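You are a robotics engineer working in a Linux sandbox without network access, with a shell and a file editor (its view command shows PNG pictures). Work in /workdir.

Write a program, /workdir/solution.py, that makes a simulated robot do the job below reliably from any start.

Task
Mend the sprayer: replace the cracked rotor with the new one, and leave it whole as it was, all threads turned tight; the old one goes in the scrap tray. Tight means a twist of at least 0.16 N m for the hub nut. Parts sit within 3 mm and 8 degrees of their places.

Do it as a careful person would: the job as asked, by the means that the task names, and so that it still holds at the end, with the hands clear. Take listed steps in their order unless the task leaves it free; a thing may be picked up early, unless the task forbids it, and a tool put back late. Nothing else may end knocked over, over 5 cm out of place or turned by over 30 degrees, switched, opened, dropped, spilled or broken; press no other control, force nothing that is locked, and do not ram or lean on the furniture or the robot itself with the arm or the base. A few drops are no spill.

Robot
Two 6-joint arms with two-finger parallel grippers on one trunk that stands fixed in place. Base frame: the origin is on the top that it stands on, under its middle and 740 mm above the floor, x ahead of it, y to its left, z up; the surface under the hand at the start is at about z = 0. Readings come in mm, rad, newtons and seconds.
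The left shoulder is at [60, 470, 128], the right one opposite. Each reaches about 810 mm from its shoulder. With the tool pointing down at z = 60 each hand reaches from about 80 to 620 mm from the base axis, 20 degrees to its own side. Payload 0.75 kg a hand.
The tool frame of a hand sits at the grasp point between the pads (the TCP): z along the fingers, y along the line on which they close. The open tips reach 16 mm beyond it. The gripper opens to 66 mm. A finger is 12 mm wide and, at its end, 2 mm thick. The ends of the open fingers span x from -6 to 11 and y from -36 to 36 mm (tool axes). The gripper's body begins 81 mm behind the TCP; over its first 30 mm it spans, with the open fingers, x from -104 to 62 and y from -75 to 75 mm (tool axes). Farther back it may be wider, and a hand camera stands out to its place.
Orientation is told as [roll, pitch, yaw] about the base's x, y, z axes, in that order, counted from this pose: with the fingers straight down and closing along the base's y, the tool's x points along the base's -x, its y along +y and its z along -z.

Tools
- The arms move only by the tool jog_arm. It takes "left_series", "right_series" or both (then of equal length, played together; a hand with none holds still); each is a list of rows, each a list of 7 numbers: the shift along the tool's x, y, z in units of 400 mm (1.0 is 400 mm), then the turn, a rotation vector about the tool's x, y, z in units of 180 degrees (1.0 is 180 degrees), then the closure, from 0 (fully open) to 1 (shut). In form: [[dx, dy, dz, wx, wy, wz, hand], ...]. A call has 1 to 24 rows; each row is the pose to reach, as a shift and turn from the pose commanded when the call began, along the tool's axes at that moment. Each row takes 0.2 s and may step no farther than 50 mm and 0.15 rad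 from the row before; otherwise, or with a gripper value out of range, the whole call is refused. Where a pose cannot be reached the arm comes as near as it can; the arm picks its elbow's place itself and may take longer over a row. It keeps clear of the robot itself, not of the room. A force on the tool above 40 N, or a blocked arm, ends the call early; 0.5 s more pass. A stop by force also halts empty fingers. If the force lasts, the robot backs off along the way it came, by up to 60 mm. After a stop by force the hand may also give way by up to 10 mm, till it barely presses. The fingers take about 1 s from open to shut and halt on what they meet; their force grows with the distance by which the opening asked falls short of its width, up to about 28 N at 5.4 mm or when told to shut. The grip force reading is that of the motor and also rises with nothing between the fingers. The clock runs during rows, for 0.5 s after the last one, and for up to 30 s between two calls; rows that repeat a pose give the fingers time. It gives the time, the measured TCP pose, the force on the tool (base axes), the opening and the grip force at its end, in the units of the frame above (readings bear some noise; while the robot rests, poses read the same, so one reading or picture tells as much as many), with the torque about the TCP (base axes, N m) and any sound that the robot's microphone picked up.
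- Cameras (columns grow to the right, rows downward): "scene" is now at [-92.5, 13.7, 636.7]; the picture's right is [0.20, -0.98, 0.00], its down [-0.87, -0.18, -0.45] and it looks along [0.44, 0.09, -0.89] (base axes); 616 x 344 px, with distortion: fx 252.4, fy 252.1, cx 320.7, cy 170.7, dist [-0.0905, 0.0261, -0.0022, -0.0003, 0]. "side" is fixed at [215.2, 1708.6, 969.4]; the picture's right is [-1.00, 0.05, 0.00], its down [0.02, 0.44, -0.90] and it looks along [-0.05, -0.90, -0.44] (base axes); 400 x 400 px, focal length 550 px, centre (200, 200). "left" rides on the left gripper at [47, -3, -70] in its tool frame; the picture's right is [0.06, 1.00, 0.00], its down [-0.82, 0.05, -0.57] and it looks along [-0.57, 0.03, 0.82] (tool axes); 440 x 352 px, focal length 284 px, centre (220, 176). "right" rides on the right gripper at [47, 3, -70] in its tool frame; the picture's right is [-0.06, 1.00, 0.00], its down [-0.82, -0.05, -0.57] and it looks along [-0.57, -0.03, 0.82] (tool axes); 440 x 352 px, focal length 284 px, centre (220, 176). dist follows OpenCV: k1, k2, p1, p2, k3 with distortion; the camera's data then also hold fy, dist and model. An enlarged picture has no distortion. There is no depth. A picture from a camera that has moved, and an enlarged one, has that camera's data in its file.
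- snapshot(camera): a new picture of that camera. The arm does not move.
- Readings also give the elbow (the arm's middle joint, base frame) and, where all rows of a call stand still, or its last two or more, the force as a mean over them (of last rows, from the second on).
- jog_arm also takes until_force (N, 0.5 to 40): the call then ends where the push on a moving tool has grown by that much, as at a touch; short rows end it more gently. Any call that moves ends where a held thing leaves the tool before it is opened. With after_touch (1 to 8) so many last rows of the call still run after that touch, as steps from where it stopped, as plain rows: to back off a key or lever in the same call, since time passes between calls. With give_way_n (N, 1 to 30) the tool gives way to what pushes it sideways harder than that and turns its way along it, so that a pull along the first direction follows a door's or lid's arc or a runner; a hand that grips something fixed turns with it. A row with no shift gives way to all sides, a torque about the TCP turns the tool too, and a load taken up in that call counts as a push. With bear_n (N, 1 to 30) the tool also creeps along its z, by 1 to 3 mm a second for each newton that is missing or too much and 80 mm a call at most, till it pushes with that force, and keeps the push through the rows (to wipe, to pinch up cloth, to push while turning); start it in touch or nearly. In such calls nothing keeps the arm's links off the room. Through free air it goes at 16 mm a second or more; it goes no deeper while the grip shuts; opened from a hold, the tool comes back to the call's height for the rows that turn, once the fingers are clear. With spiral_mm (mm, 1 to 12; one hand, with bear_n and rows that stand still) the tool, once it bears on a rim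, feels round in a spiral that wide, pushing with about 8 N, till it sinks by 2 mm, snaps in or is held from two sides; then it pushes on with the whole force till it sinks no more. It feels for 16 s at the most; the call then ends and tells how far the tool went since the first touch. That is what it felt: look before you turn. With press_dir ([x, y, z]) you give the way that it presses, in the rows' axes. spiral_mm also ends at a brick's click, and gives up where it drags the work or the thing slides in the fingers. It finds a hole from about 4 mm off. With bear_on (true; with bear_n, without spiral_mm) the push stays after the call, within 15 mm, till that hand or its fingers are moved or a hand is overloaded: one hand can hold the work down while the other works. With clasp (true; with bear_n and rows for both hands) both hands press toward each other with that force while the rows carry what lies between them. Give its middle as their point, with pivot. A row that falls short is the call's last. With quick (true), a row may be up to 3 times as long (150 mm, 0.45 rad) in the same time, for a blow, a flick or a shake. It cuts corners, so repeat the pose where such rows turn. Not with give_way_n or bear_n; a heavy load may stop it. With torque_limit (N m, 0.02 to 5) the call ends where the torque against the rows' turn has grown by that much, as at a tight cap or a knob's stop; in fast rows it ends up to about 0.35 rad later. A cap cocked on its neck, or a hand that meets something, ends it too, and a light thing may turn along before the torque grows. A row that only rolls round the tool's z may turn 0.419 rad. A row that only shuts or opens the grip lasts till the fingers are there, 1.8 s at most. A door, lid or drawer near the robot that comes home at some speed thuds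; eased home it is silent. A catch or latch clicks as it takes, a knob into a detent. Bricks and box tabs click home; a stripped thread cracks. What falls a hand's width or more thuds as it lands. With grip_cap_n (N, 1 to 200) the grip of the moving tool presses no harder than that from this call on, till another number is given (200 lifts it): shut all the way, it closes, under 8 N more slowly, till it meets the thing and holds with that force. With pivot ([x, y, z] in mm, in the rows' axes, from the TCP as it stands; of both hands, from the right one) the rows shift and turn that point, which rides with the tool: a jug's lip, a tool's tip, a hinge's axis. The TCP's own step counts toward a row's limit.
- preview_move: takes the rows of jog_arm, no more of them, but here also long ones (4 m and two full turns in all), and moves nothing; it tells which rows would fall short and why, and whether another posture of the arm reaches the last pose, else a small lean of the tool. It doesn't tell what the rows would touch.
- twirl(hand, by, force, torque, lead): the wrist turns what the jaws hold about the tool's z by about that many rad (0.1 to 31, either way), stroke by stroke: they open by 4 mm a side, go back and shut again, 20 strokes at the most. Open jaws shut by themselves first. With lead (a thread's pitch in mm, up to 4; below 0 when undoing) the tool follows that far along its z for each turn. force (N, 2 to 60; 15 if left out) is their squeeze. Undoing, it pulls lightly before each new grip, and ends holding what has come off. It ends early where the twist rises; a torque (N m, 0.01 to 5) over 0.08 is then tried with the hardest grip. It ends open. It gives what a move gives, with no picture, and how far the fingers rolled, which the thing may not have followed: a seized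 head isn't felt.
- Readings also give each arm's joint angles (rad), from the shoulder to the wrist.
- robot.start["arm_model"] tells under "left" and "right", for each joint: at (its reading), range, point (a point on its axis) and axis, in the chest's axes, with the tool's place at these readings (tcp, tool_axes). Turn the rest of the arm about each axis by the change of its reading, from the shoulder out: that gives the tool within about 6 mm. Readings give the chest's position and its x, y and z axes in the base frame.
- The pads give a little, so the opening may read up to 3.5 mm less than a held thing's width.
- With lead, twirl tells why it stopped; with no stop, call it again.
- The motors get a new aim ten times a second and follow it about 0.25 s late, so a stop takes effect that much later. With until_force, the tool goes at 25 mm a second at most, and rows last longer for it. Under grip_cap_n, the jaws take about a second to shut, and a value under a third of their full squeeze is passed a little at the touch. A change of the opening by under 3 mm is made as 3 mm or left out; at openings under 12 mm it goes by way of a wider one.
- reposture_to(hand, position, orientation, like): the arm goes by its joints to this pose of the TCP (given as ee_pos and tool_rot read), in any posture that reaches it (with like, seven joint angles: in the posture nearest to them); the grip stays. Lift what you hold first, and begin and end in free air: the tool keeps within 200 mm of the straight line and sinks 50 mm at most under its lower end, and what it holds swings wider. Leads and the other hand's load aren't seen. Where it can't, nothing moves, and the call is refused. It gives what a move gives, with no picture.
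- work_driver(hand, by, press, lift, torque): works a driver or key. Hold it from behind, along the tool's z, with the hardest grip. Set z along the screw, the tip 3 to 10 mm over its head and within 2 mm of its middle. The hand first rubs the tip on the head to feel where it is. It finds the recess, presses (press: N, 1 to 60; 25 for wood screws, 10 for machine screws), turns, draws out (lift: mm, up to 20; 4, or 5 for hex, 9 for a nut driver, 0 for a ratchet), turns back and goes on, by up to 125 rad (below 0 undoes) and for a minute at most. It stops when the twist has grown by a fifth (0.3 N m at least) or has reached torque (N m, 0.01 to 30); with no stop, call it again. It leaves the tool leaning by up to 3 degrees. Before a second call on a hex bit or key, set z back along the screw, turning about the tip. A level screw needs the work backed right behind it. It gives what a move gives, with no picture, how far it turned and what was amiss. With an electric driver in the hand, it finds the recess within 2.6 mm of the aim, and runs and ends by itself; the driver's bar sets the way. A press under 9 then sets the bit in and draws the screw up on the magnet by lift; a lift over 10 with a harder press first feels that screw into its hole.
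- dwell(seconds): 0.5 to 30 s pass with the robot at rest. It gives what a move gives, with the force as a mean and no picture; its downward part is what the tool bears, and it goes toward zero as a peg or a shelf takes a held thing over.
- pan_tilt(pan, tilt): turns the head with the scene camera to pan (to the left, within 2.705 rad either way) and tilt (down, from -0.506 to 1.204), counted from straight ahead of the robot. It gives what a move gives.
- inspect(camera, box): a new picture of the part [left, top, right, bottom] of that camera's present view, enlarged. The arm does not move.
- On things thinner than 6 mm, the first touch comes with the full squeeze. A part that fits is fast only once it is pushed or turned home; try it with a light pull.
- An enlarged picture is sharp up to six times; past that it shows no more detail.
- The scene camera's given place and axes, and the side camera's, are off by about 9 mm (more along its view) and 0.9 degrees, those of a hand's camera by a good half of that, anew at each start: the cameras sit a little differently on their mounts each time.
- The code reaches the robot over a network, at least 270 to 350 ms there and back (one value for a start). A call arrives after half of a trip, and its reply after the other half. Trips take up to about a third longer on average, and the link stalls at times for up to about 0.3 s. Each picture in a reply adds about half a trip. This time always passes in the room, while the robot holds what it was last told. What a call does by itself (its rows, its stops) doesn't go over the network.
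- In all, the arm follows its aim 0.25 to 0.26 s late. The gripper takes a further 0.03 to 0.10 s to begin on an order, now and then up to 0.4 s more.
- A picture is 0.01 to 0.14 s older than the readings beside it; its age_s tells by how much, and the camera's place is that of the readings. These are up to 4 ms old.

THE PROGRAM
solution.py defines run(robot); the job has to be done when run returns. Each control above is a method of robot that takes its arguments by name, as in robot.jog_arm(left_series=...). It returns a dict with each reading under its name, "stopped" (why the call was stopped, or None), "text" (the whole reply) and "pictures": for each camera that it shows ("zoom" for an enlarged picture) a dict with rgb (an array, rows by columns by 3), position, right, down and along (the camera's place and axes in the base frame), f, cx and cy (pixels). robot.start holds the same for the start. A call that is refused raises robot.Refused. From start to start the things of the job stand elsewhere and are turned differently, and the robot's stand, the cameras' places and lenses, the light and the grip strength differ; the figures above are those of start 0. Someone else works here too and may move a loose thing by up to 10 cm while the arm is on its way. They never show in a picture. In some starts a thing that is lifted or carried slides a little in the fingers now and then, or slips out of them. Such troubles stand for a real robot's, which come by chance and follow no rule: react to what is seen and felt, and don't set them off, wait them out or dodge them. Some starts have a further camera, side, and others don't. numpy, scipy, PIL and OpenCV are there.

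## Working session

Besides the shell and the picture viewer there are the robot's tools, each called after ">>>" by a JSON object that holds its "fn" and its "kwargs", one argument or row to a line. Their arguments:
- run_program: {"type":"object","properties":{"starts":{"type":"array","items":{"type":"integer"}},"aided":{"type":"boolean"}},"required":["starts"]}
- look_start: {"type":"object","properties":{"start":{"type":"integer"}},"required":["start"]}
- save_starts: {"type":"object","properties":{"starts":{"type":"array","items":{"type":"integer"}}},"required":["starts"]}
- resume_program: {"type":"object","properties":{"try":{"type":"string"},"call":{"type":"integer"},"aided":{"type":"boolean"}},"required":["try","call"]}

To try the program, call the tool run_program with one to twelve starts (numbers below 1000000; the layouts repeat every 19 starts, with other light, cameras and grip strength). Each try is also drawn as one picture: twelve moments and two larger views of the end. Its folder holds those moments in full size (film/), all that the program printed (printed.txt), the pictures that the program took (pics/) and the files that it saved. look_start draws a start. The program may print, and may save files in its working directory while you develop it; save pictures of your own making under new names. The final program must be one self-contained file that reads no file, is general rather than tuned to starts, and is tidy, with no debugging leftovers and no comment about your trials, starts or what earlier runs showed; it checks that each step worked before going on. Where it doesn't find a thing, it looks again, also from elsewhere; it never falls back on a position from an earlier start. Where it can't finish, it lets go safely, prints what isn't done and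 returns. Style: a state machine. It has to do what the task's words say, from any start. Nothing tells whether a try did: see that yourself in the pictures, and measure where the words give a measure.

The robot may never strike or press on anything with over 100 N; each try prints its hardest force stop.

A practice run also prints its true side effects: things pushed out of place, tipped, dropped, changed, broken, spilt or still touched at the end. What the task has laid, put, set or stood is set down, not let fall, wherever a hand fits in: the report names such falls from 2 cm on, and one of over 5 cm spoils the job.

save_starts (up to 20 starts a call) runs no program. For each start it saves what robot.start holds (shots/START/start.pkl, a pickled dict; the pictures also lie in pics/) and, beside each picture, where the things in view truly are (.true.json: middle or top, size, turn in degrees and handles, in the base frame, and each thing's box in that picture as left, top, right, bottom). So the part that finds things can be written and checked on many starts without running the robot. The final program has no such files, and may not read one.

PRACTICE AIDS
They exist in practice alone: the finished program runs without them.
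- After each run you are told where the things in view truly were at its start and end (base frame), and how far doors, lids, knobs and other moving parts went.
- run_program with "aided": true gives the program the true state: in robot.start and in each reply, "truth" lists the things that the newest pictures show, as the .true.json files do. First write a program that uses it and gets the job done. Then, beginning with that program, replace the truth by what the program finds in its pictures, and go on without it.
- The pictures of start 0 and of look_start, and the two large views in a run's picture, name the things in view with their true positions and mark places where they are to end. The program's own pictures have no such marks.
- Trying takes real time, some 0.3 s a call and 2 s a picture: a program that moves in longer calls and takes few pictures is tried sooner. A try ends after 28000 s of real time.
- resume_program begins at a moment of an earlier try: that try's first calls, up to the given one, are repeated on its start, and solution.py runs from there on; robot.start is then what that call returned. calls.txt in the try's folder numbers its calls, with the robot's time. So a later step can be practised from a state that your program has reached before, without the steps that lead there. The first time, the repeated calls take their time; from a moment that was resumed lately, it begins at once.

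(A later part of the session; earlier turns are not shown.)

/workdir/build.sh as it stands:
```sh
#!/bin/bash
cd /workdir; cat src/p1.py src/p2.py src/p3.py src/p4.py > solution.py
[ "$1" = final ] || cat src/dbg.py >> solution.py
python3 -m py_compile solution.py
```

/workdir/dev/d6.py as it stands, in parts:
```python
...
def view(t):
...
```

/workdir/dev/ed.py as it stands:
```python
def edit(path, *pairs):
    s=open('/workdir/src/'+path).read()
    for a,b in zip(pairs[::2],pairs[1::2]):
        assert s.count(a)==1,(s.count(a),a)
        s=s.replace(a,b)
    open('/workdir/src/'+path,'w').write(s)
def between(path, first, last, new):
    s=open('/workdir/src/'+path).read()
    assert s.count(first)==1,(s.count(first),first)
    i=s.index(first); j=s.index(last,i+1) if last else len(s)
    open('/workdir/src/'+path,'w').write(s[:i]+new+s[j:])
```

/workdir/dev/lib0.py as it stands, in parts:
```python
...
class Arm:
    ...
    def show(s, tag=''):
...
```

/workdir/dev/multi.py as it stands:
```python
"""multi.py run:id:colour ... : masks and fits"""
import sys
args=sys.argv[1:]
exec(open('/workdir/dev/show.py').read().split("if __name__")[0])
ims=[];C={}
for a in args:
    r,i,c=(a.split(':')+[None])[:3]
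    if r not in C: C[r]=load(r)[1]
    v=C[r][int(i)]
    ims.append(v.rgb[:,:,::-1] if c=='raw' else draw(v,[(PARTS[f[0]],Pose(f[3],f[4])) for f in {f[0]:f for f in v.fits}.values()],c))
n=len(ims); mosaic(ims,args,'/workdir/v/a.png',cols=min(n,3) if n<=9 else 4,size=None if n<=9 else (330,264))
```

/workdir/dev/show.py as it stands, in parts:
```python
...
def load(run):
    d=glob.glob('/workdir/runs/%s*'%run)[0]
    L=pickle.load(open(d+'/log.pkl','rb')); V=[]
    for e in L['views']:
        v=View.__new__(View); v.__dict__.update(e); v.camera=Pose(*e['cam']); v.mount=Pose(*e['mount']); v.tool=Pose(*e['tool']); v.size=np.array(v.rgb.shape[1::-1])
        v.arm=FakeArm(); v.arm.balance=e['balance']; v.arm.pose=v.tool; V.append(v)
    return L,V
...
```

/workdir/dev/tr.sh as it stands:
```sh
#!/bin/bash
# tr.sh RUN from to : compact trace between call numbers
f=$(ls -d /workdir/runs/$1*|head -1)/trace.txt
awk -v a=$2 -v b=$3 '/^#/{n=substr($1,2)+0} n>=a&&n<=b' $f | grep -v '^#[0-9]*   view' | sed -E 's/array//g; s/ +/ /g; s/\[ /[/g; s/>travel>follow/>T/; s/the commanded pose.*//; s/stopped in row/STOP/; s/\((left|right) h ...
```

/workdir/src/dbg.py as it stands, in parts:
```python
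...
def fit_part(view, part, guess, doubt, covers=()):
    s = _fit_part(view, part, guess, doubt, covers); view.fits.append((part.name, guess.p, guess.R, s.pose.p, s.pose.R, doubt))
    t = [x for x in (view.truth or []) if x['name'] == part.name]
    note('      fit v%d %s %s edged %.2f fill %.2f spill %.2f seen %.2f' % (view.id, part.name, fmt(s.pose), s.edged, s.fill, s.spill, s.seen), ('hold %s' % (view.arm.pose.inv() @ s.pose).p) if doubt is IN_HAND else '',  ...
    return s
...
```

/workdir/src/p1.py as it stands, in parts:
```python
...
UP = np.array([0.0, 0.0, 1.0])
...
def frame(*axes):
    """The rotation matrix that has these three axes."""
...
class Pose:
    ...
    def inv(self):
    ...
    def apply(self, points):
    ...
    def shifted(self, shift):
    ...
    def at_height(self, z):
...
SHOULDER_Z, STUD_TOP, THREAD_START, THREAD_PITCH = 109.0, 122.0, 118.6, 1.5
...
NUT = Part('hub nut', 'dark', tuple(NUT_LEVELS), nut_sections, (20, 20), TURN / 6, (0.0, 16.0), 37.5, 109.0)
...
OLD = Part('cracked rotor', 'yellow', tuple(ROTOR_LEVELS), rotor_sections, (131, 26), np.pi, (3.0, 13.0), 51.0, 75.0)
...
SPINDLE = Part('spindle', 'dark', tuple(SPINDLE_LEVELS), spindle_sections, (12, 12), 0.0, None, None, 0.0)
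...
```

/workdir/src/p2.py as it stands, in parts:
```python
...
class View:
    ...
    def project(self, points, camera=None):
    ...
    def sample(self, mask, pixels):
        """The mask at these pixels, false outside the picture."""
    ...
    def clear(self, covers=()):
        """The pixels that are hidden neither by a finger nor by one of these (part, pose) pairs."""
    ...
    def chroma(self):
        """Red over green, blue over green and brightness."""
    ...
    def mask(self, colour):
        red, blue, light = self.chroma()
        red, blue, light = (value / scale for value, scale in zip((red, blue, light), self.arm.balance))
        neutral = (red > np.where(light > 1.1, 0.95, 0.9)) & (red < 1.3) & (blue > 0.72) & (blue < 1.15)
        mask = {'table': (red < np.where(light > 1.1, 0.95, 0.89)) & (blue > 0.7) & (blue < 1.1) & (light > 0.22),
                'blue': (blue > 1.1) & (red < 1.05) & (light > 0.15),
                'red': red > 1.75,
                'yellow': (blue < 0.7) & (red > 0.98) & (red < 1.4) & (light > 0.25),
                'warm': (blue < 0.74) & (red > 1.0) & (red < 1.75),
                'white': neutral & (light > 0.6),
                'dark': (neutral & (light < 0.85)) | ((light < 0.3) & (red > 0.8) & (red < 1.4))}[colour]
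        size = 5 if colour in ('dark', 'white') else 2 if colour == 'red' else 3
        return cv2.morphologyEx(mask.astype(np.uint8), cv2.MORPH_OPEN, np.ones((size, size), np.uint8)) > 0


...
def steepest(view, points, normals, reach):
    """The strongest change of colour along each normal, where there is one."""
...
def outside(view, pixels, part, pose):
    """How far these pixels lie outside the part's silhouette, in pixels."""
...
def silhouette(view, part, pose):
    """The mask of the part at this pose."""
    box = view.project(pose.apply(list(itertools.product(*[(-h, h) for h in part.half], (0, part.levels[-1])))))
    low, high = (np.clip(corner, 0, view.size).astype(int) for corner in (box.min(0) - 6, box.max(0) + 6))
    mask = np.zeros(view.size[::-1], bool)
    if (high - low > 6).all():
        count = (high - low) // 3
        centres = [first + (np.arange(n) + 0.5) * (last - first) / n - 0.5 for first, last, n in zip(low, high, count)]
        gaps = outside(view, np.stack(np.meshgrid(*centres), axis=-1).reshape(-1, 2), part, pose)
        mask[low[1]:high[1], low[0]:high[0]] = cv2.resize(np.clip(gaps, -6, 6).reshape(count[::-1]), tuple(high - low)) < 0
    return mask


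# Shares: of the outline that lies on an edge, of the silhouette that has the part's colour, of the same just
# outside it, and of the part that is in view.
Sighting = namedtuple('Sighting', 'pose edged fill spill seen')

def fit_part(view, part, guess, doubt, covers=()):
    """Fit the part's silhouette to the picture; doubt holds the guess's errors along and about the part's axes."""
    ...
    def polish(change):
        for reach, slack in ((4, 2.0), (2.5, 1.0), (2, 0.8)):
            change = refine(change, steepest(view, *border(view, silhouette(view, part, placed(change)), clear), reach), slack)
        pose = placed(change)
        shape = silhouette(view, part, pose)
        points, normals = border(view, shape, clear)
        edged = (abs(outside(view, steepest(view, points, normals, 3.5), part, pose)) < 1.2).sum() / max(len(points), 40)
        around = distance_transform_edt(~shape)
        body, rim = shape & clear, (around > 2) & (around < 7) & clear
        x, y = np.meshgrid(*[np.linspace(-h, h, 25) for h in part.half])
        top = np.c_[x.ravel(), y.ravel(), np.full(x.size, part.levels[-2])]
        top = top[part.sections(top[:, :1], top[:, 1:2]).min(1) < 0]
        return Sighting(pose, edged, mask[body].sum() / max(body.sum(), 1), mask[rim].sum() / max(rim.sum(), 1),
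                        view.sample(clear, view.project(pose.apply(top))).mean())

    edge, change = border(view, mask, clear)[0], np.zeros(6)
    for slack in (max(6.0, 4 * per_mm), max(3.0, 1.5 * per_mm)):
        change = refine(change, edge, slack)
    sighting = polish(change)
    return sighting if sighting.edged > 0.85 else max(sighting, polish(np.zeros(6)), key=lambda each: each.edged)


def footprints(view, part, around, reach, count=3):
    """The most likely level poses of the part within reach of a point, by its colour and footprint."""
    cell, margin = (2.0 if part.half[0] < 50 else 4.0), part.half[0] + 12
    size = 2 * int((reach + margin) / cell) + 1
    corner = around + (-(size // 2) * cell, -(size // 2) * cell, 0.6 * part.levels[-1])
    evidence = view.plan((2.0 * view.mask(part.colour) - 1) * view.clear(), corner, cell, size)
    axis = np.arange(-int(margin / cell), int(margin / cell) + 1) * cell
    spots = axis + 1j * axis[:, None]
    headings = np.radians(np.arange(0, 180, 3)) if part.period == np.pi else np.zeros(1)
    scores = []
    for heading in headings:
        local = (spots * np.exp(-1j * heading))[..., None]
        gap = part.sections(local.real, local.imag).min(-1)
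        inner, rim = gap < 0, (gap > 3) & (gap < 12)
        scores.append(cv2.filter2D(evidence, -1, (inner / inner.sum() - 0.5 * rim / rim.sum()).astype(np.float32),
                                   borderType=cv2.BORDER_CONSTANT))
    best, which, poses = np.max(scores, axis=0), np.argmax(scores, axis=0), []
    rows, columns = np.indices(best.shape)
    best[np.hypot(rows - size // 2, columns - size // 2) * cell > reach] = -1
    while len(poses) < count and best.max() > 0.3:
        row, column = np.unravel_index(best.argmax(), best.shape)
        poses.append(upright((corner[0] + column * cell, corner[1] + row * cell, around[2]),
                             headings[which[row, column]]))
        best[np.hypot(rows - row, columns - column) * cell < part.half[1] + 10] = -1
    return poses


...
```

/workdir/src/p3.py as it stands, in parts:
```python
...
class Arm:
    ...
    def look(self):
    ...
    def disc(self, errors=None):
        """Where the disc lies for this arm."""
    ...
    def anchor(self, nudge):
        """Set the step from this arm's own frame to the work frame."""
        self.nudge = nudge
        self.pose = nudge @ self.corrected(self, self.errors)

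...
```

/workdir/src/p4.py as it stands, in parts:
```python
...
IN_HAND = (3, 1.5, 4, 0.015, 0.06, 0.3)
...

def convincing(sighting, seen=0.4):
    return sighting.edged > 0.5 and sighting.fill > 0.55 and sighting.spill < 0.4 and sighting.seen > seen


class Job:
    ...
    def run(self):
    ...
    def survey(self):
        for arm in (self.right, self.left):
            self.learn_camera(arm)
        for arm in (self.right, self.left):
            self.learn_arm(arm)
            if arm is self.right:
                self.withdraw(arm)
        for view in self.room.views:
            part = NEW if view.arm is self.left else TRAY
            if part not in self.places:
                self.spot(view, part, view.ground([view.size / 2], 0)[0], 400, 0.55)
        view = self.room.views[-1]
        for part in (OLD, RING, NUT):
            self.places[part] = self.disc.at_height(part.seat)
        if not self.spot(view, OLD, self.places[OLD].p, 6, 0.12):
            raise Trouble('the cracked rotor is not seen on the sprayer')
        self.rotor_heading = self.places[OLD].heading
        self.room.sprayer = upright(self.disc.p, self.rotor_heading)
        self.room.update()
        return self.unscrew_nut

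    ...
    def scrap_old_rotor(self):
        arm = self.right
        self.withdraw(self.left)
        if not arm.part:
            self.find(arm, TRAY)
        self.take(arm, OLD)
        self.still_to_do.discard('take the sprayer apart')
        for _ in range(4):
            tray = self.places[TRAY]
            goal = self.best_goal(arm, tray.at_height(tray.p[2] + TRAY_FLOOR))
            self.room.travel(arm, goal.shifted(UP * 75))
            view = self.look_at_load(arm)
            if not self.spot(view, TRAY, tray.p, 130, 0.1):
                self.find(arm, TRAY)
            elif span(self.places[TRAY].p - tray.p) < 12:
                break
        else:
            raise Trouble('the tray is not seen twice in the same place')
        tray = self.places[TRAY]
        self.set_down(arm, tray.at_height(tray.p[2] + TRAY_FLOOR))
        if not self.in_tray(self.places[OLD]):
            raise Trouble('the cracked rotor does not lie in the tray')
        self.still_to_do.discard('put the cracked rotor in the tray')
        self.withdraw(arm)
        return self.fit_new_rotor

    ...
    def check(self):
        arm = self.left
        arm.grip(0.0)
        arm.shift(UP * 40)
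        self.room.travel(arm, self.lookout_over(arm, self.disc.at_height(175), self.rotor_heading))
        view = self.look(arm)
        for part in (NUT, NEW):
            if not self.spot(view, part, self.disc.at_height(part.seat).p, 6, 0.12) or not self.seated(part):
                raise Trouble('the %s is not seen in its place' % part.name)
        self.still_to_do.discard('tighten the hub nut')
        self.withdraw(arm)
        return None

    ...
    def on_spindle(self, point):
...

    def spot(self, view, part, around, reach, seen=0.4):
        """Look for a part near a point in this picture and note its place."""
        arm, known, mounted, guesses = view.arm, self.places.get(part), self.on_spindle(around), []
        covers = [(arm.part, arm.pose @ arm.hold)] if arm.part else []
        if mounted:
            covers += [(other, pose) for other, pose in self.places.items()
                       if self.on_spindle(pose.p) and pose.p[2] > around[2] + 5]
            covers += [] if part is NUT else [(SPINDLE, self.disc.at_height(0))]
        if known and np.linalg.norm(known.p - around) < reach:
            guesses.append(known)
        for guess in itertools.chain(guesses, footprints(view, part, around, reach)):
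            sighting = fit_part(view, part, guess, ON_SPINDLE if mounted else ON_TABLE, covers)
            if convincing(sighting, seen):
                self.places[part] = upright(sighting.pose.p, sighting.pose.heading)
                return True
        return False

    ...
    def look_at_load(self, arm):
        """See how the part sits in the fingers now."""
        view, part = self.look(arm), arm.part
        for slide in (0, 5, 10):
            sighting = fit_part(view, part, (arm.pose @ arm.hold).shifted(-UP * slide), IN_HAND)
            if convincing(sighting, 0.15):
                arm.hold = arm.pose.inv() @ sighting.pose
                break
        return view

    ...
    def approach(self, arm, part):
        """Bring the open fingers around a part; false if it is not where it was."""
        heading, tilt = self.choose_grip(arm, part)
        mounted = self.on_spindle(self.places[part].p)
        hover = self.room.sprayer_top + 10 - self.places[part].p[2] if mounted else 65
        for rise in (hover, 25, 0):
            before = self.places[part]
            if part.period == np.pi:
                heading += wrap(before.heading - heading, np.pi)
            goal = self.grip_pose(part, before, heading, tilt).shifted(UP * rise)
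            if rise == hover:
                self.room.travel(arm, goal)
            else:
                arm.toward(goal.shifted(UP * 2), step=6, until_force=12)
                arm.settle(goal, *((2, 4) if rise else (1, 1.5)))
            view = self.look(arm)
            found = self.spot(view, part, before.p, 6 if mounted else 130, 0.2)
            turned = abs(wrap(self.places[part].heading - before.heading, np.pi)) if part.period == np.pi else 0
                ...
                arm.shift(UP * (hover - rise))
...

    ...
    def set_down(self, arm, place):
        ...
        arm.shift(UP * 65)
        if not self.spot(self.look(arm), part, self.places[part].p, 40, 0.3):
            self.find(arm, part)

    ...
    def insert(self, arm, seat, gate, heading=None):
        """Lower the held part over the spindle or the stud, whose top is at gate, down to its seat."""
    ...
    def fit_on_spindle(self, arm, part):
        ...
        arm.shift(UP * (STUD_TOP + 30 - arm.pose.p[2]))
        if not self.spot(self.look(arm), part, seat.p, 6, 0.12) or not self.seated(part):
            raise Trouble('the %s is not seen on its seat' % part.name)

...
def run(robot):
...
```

View /workdir/v/a.png

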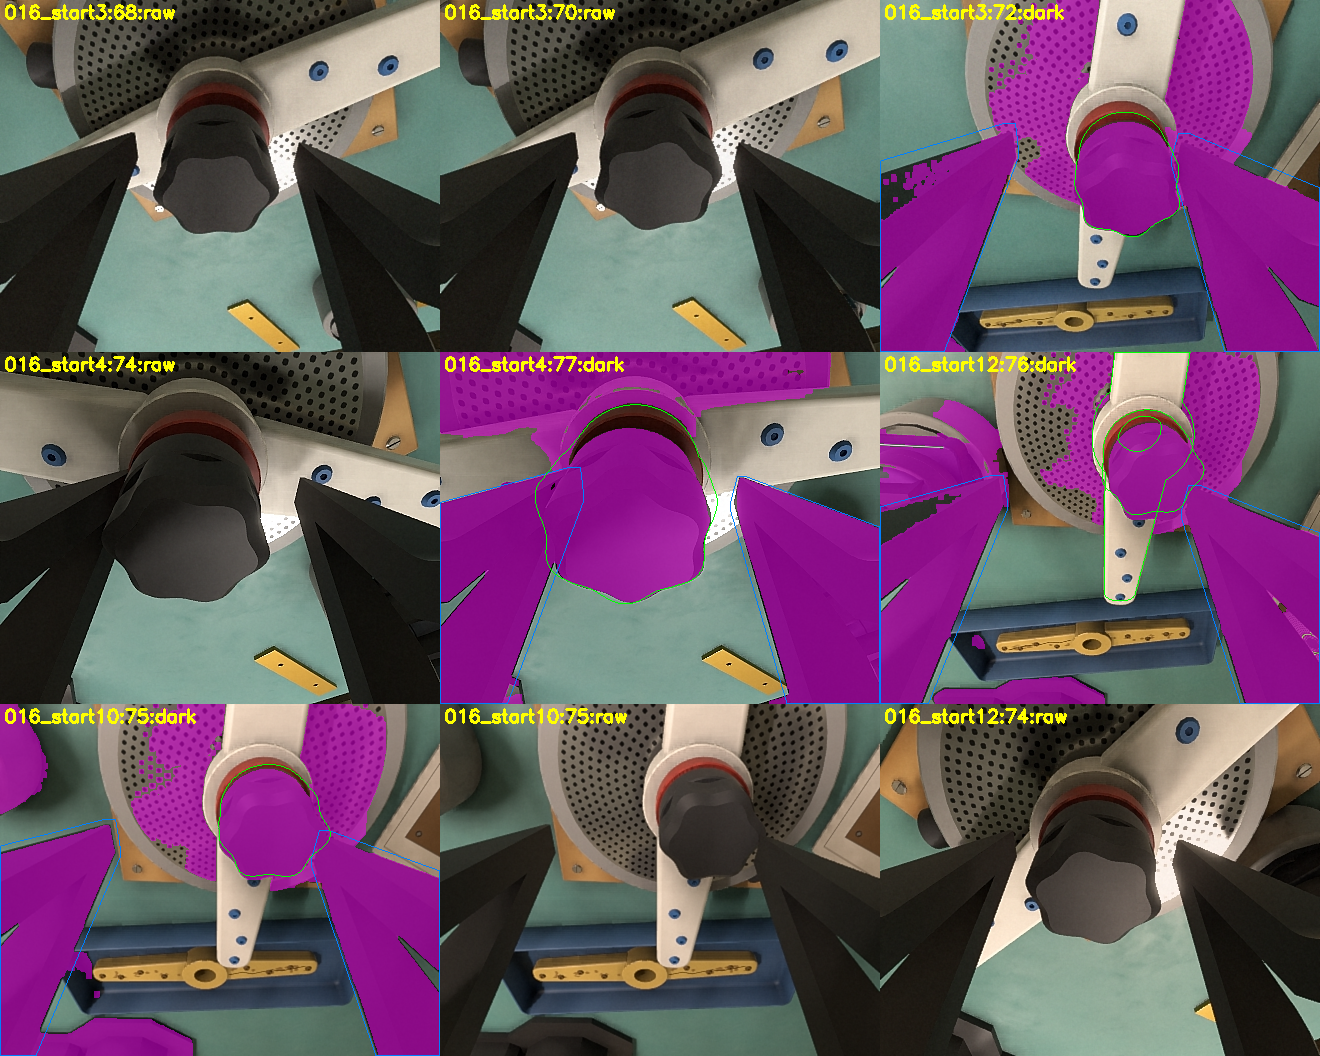

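```bash
cd /workdir && python3 - <<'EOF'
s=open('dev/show.py').read()
s=s.replace("d=glob.glob('/workdir/runs/%s*'%run)[0]","d=sorted(glob.glob('/workdir/runs/%s*'%run.replace('/','_start')))[0]")
open('dev/show.py','w').write(s)
s=open('dev/tr.sh').read()
s=s.replace('f=$(ls -d /workdir/runs/$1*|head -1)','f=$(ls -d /workdir/runs/${1/\\//_start}*|head -1)')
open('dev/tr.sh','w').write(s)
EOF
python3 dev/multi.py 016/1:39:blue 016/1:39:raw 016/1:40:blue 016/8:37:raw 016/8:37:yellow 016/8:42:blue 016/8:43:blue 016/8:44:blue 016/8:34:blue
```

```text
(no output)
```

View /workdir/v/a.png

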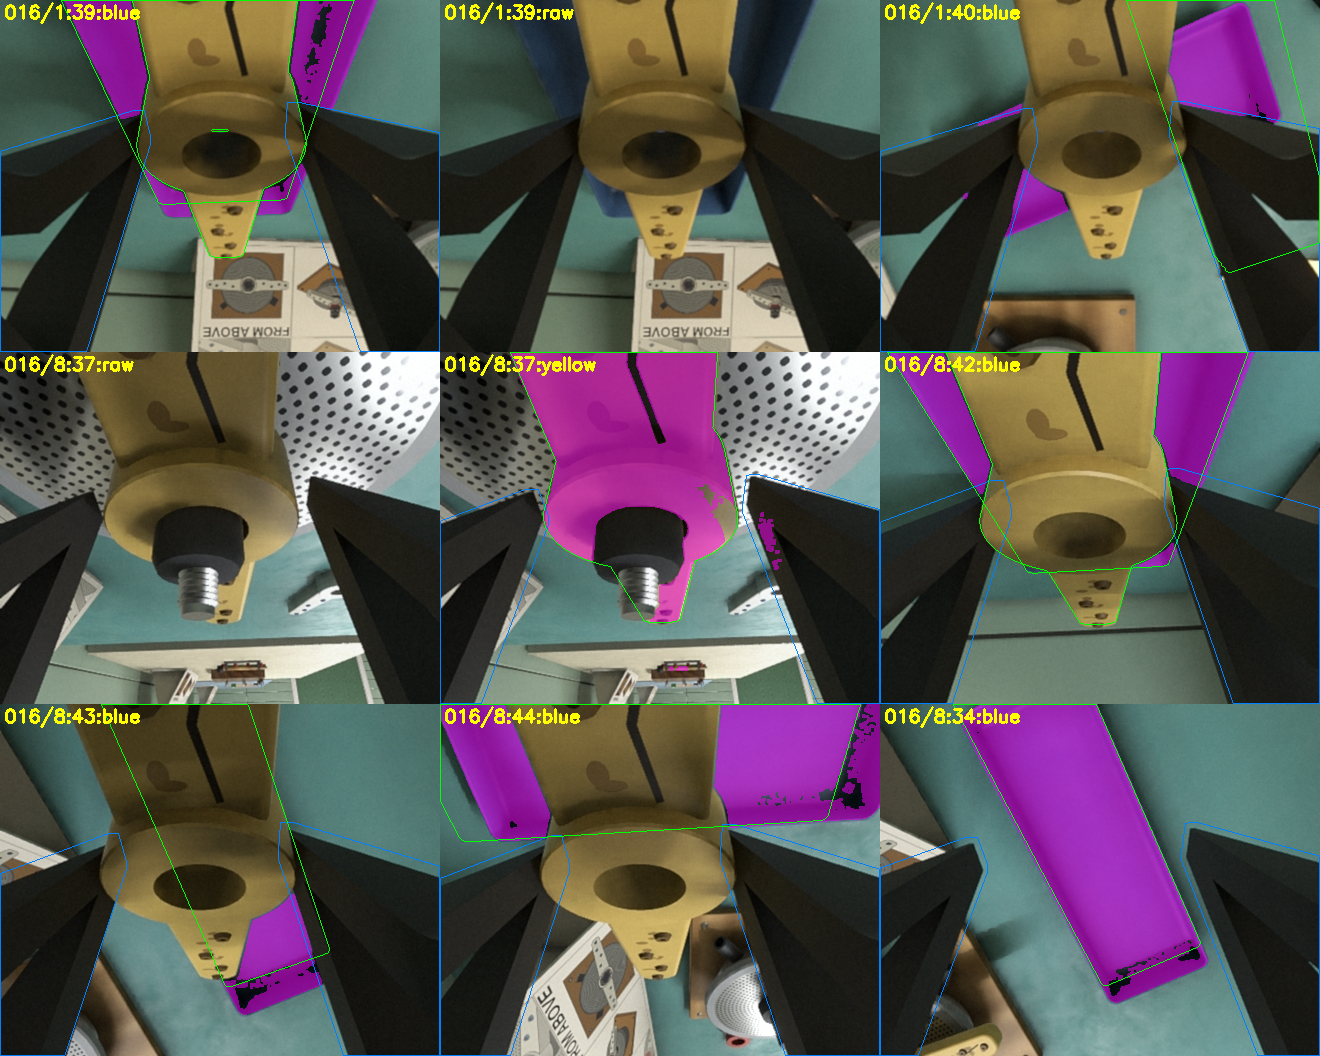

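```bash
cd /workdir && cat dev/refit.py; python3 - <<'EOF'
import sys
sys.argv=['x']
exec(open('/workdir/dev/show.py').read().split("if __name__")[0])
L,V=load('016/8')
v=V[34]
r,b,l=v.chroma(); r,b,l=[a/s for a,s in zip((r,b,l),v.balance)]
for (x,y) in [(300,262),(310,255),(238,285),(235,275),(250,200),(100,100),(340,280),(330,250),(270,290),(80,250),(380,200),(420,300)]:
    print((x,y),v.rgb[y,x],'%.2f %.2f %.2f'%(r[y,x],b[y,x],l[y,x]))
v=V[44]
r,b,l=v.chroma(); r,b,l=[a/s for a,s in zip((r,b,l),v.balance)]
for (x,y) in [(415,100),(420,20),(72,120),(350,95),(60,200),(400,200)]:
    print((x,y),v.rgb[y,x],'%.2f %.2f %.2f'%(r[y,x],b[y,x],l[y,x]))
EOF
```

```text
"""refit logged fits with the present code"""
import sys,time
args=sys.argv[1:]
exec(open('/workdir/dev/show.py').read().split("if __name__")[0])
L,V=load(args[0]); t=time.time(); n=0
for v in V:
    done=set()
    for name,gp,gR,p,R,doubt,*cov in v.fits:
        if name in done and v.id>6: continue
        done.add(name); part=PARTS[name]; covers=[(PARTS.get(a,SPINDLE),Pose(b,c)) for a,b,c in (cov[0] if cov else [])]
        s=fit_part(v,part,Pose(gp,gR),doubt,covers); n+=1
        if len(args)>1 and s.edged>float(args[1]) and s.fill>0.8: continue
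        print(v.id,name[:9],'H' if doubt[1]==1.5 else ' ',s.pose.p.round(1),(s.pose.p-p).round(1),'lean %.1f edged %.2f fill %.2f spill %.2f seen %.2f'%(np.degrees(s.pose.lean),*s[1:]))
print(n,(time.time()-t)/n)
(300, 262) [15 25 37] 0.74 1.25 0.22
(310, 255) [ 8 14 24] 0.74 1.31 0.15
(238, 285) [ 9 15 20] 0.75 1.19 0.14
(235, 275) [10 15 21] 0.80 1.13 0.16
(250, 200) [ 73  99 132] 0.81 1.23 0.78
(100, 100) [ 81 119 116] 0.74 0.91 0.80
(340, 280) [ 98 137 133] 0.78 0.89 0.93
(330, 250) [ 85 120 116] 0.78 0.90 0.82
(270, 290) [ 99 134 132] 0.81 0.90 0.92
(80, 250) [85 67 40] 1.33 0.60 0.53
(380, 200) [26 31 28] 0.96 0.87 0.25
(420, 300) [23 22 20] 1.10 0.83 0.20
(415, 100) [ 6 11 15] 0.73 1.17 0.12
(420, 20) [22 30 40] 0.84 1.13 0.28
(72, 120) [ 6 11 17] 0.77 1.30 0.12
(350, 95) [51 62 75] 0.90 1.11 0.51
(60, 200) [38 38 31] 1.10 0.81 0.31
(400, 200) [32 36 33] 0.98 0.86 0.28
```

```bash
cd /workdir && cat > /tmp/e.py <<'EOF'
import sys; sys.path.insert(0,'/workdir/dev')
from ed import *
edit('p3.py',"""        self.nudge = nudge
        self.pose = nudge @ self.corrected""","""        self.nudge = Pose(nudge.p, frame(*nudge.R.T))
        self.pose = self.nudge @ self.corrected""")
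edit('p2.py',
"(blue > 0.7) & (blue < 1.1) & (light > 0.22),","(blue > 0.7) & (blue < 1.07) & (light > 0.22),",
"'blue': (blue > 1.1) & (red < 1.05) & (light > 0.15),","'blue': (blue > 1.07) & (red < 0.98) & (light > 0.07),",
"""        return cv2.morphologyEx(mask.astype(np.uint8), cv2.MORPH_OPEN, np.ones((size, size), np.uint8)) > 0
""","""        mask = cv2.morphologyEx(mask.astype(np.uint8), cv2.MORPH_OPEN, np.ones((size, size), np.uint8))
        return cv2.morphologyEx(mask, cv2.MORPH_CLOSE, np.ones((7, 7) if colour == 'blue' else (1, 1), np.uint8)) > 0
""",
"""    box = view.project(pose.apply(list(itertools.product(*[(-h, h) for h in part.half], (0, part.levels[-1])))))
""","""    corners = pose.apply(list(itertools.product(*[(-h, h) for h in part.half], (0, part.levels[-1]))))
    in_front = view.camera.inv().apply(corners)[:, 2].min() > 5
    box = view.project(corners) if in_front else np.array([(0, 0), view.size])
""",
"""# Shares: of the outline that lies on an edge, of the silhouette that has the part's colour, of the same just
# outside it, and of the part that is in view.
Sighting = namedtuple('Sighting', 'pose edged fill spill seen')""",
"""# The shares of the outline that lies on an edge, of the silhouette that has the part's colour and of the same
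# just outside it; play is how far the part could shift without leaving those edges.
Sighting = namedtuple('Sighting', 'pose edged fill spill play')""",
"""        edged = (abs(outside(view, steepest(view, points, normals, 3.5), part, pose)) < 1.2).sum() / max(len(points), 40)
""","""        edges = steepest(view, points, normals, 3.5)
        edges = edges[abs(outside(view, edges, part, pose)) < 1.2]
        pulls = np.array([np.clip(outside(view, edges, part, pose.shifted(step))
                                  - outside(view, edges, part, pose.shifted(-step)), -20, 20) for step in np.eye(3)[:2]])
        play = 10 / np.sqrt(np.linalg.eigvalsh(pulls @ pulls.T)[0] + 0.01)
""",
"""        x, y = np.meshgrid(*[np.linspace(-h, h, 25) for h in part.half])
        top = np.c_[x.ravel(), y.ravel(), np.full(x.size, part.levels[-2])]
        top = top[part.sections(top[:, :1], top[:, 1:2]).min(1) < 0]
        return Sighting(pose, edged, mask[body].sum() / max(body.sum(), 1), mask[rim].sum() / max(rim.sum(), 1),
                        view.sample(clear, view.project(pose.apply(top))).mean())
""","""        return Sighting(pose, len(edges) / max(len(points), 40), mask[body].sum() / max(body.sum(), 1),
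                        mask[rim].sum() / max(rim.sum(), 1), play)
""",
"""    for slack in (max(6.0, 4 * per_mm), max(3.0, 1.5 * per_mm)):
""","""    for slack in sorted({max(6.0, doubt[0] * per_mm), max(6.0, 4 * per_mm), max(3.0, 1.5 * per_mm)}, reverse=True):
""",
"def footprints(view, part, around, reach, count=3):","def footprints(view, part, around, reach, covers, count=3):",
"- 1) * view.clear(), corner","- 1) * view.clear(covers), corner",
"best.max() > 0.3:","best.max() > 0.2:")
edit('p4.py',
"""def convincing(sighting, seen=0.4):
    return sighting.edged > 0.5 and sighting.fill > 0.55 and sighting.spill < 0.4 and sighting.seen > seen""",
"""def convincing(sighting):
    return sighting.edged > 0.55 and sighting.fill > 0.6 and sighting.spill < 0.4 and sighting.play < 4""",
", 400, 0.55)",", 400)","self.places[OLD].p, 6, 0.12)","self.places[OLD].p, 6)","tray.p, 130, 0.1)","tray.p, 130)",
"self.disc.at_height(part.seat).p, 6, 0.12)","self.disc.at_height(part.seat).p, 6)",
"def spot(self, view, part, around, reach, seen=0.4):","def spot(self, view, part, around, reach):",
"footprints(view, part, around, reach))","footprints(view, part, around, reach, covers))",
"convincing(sighting, seen)","convincing(sighting)","convincing(sighting, 0.15)","convincing(sighting)",
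"6 if mounted else 130, 0.2)","6 if mounted else 130)","self.places[part].p, 40, 0.3)","self.places[part].p, 40)","seat.p, 6, 0.12)","seat.p, 6)",
"""            sighting = fit_part(view, part, (arm.pose @ arm.hold).shifted(-UP * slide), IN_HAND)
""","""            sighting = fit_part(view, part, pose.shifted(-UP * slide), IN_HAND, covers)
""",
"""        view, part = self.look(arm), arm.part
""","""        view, part, pose = self.look(arm), arm.part, arm.pose @ arm.hold
        threaded = part is not NUT and self.on_spindle(pose.p) and pose.p[2] + part.levels[-1] < STUD_TOP
        covers = [(SPINDLE, self.disc.at_height(0))] if threaded else []
""")
edit('dbg.py',"s.pose.p, s.pose.R, doubt))","s.pose.p, s.pose.R, doubt, [(a.name, b.p, b.R) for a, b in covers]))","seen %.2f'","play %.1f'","s.seen","s.play")
EOF
python3 /tmp/e.py && sed -i 's/seen %.2f/play %.1f/' dev/refit.py && python3 dev/refit.py 016/8 | cut -c1-120
```

```text
0 scrap tra   [ 522.9 -240.6   -8.4] [0. 0. 0.] lean 0.4 edged 0.97 fill 1.00 spill 0.07 play 0.8
4 new rotor   [252.5 336.4   2.8] [-0. -0. -0.] lean 0.2 edged 1.00 fill 0.99 spill 0.00 play 1.6
4 new rotor   [362.8  65.8   2.4] [0. 0. 0.] lean 0.1 edged 0.30 fill 0.76 spill 0.34 play 2.0
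4 new rotor   [367.2   2.8   0.5] [ 0.8 -3.3  0.2] lean 0.0 edged 0.22 fill 0.69 spill 0.34 play 2.6
5 new rotor   [252.7 335.6  -0.2] [ 0.  0. -0.] lean 0.2 edged 0.95 fill 0.99 spill 0.00 play 1.0
16 cracked r   [396.2  46.7  76.9] [ 0.   0.  -0.1] lean 0.2 edged 0.65 fill 0.58 spill 0.00 play 0.4
17 hub nut   [396.5  46.  108.6] [ 0. -0.  0.] lean 0.2 edged 0.64 fill 0.96 spill 0.32 play 0.2
18 hub nut   [396.6  45.9 110.1] [ 0. -0.  0.] lean 0.3 edged 0.86 fill 0.99 spill 0.14 play 0.1
19 hub nut   [396.6  45.9 111.3] [-0. -0.  0.] lean 0.5 edged 0.88 fill 0.99 spill 0.15 play 0.1
20 hub nut   [396.6  45.9 112.6] [-0.  0.  0.] lean 0.3 edged 0.88 fill 0.99 spill 0.16 play 0.1
21 hub nut   [396.6  45.9 113.8] [-0.  0. -0.] lean 0.4 edged 0.89 fill 0.99 spill 0.16 play 0.1
22 hub nut   [396.6  45.9 115.1] [-0.  0. -0.] lean 0.6 edged 0.89 fill 0.99 spill 0.16 play 0.1
23 hub nut   [396.6  46.  116.2] [-0.  0. -0.] lean 0.4 edged 0.88 fill 0.99 spill 0.17 play 0.1
24 hub nut   [396.6  45.9 117.5] [-0.  0. -0.] lean 0.4 edged 0.87 fill 0.99 spill 0.18 play 0.1
25 hub nut H [394.2  44.7 156.3] [0. 0. 0.] lean 0.9 edged 0.83 fill 0.98 spill 0.14 play 0.2
26 hub nut H [220.2  61.   27. ] [ 0. -0. -0.] lean 0.8 edged 0.93 fill 0.94 spill 0.00 play 0.2
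27 hub nut   [221.4  60.3  -0.1] [-0.  0. -0.] lean 0.2 edged 0.89 fill 0.94 spill 0.02 play 0.2
28 thrust ri   [396.5  45.6  96. ] [-0.  -0.1 -0. ] lean 0.5 edged 0.78 fill 0.89 spill 0.05 play 0.2
29 thrust ri   [396.5  45.6  95.9] [-0.  -0.   0.1] lean 0.6 edged 0.79 fill 0.88 spill 0.06 play 0.2
30 thrust ri   [396.5  45.7  96.4] [0.  0.1 0.2] lean 0.8 edged 0.74 fill 0.87 spill 0.05 play 0.1
31 thrust ri H [395.6  45.6 146.6] [0. 0. 0.] lean 1.1 edged 0.73 fill 0.93 spill 0.00 play 0.2
32 thrust ri H [412.4 239.9  29.1] [0. 0. 0.] lean 1.6 edged 0.81 fill 0.88 spill 0.00 play 0.2
33 thrust ri   [411.  239.9  -0.8] [0. 0. 0.] lean 0.2 edged 0.94 fill 0.92 spill 0.03 play 0.2
34 scrap tra   [ 504.9 -238.9   -6.3] [-24.    0.    0.2] lean 0.4 edged 0.91 fill 1.00 spill 0.07 play 0.6
35 cracked r   [395.2  46.8  74.6] [-0.1  0.1  0. ] lean 0.3 edged 0.83 fill 0.81 spill 0.01 play 0.2
36 cracked r   [395.3  46.4  74.9] [-0.   0.1  0.2] lean 0.5 edged 0.63 fill 0.78 spill 0.00 play 0.2
37 cracked r   [395.4  46.4  74.9] [-0.1 -0.2  0.1] lean 0.5 edged 0.72 fill 0.79 spill 0.00 play 0.2
38 cracked r   [395.3  46.   75.2] [-0.   0.2  0.1] lean 0.5 edged 0.82 fill 0.80 spill 0.01 play 0.2
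39 cracked r   [395.4  46.5  74.6] [ 0.  0. -0.] lean 0.5 edged 0.59 fill 0.78 spill 0.01 play 0.3
40 cracked r   [395.4  46.3  75. ] [-0.1 -0.5  0.2] lean 0.6 edged 0.75 fill 0.80 spill 0.00 play 0.2
41 cracked r H [397.3  46.7 143.2] [-0.3 -1.5  0.6] lean 1.5 edged 0.81 fill 0.96 spill 0.00 play 0.3
42 cracked r H [ 525.3 -240.2   72.7] [ 0.2 -0.  -0.1] lean 0.8 edged 0.88 fill 0.98 spill 0.00 play 0.3
42 scrap tra   [ 517.4 -241.3   -0.5] [-0.4  0.  -0. ] lean 0.1 edged 0.63 fill 0.26 spill 0.17 play 1.1
43 scrap tra   [ 505.2 -238.8   -3.5] [-32.    9.3   4.2] lean 0.1 edged 0.24 fill 0.17 spill 0.00 play 0.8
44 scrap tra   [ 509.8 -238.8   -2.4] [-33.5  -2.4   5. ] lean 0.1 edged 0.63 fill 0.54 spill 0.02 play 0.4
45 cracked r H [ 544.  -237.7   80.7] [-0.3  0.1  0.1] lean 0.9 edged 0.90 fill 0.98 spill 0.00 play 0.2
45 scrap tra   [ 553.1 -232.6  -16.4] [  8.1   8.4 -15.5] lean 0.4 edged 0.38 fill 0.15 spill 0.41 play 2.0
46 scrap tra   [ 505.2 -239.    -3.4] [-36.6  -1.8   3.7] lean 0.1 edged 0.27 fill 0.20 spill 0.00 play 0.7
47 scrap tra   [ 551.1 -240.6   -8.2] [7.8 0.  0. ] lean 0.0 edged 0.58 fill 0.78 spill 0.00 play 3.7
49 scrap tra   [ 536.9 -231.4   -7.4] [-8.3  0.1 -0.2] lean 0.0 edged 0.71 fill 0.96 spill 0.18 play 2.4
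50 scrap tra   [ 541.8 -234.6   -7.9] [-1.4  0.1 -0.2] lean 0.0 edged 0.38 fill 0.22 spill 0.00 play 3.1
54 cracked r H [ 537.  -236.4   72. ] [-0.  0.  0.] lean 0.9 edged 0.87 fill 0.98 spill 0.00 play 0.3
54 scrap tra   [ 547.4 -241.1   -0.6] [ 4.1 -0.   0. ] lean 0.1 edged 0.60 fill 0.26 spill 0.17 play 1.1
55 scrap tra   [ 504.8 -238.6   -4.1] [-37.7  -1.    3.5] lean 0.2 edged 0.25 fill 0.22 spill 0.00 play 0.7
56 scrap tra   [ 566.7 -240.3   -8.3] [23.3  0.1 -0.1] lean 0.1 edged 0.81 fill 0.96 spill 0.00 play 1.0
58 scrap tra   [ 538.3 -231.1   -7. ] [13.5 -1.6  3.3] lean 0.0 edged 0.71 fill 0.97 spill 0.19 play 2.5
59 scrap tra   [ 545.1 -235.3   -7.2] [ 2.  -3.4  1.7] lean 0.0 edged 0.32 fill 0.17 spill 0.00 play 5.2
47 0.17045649569085303
```

```bash
cd /workdir && ./build.sh
```

```text
(no output)
```

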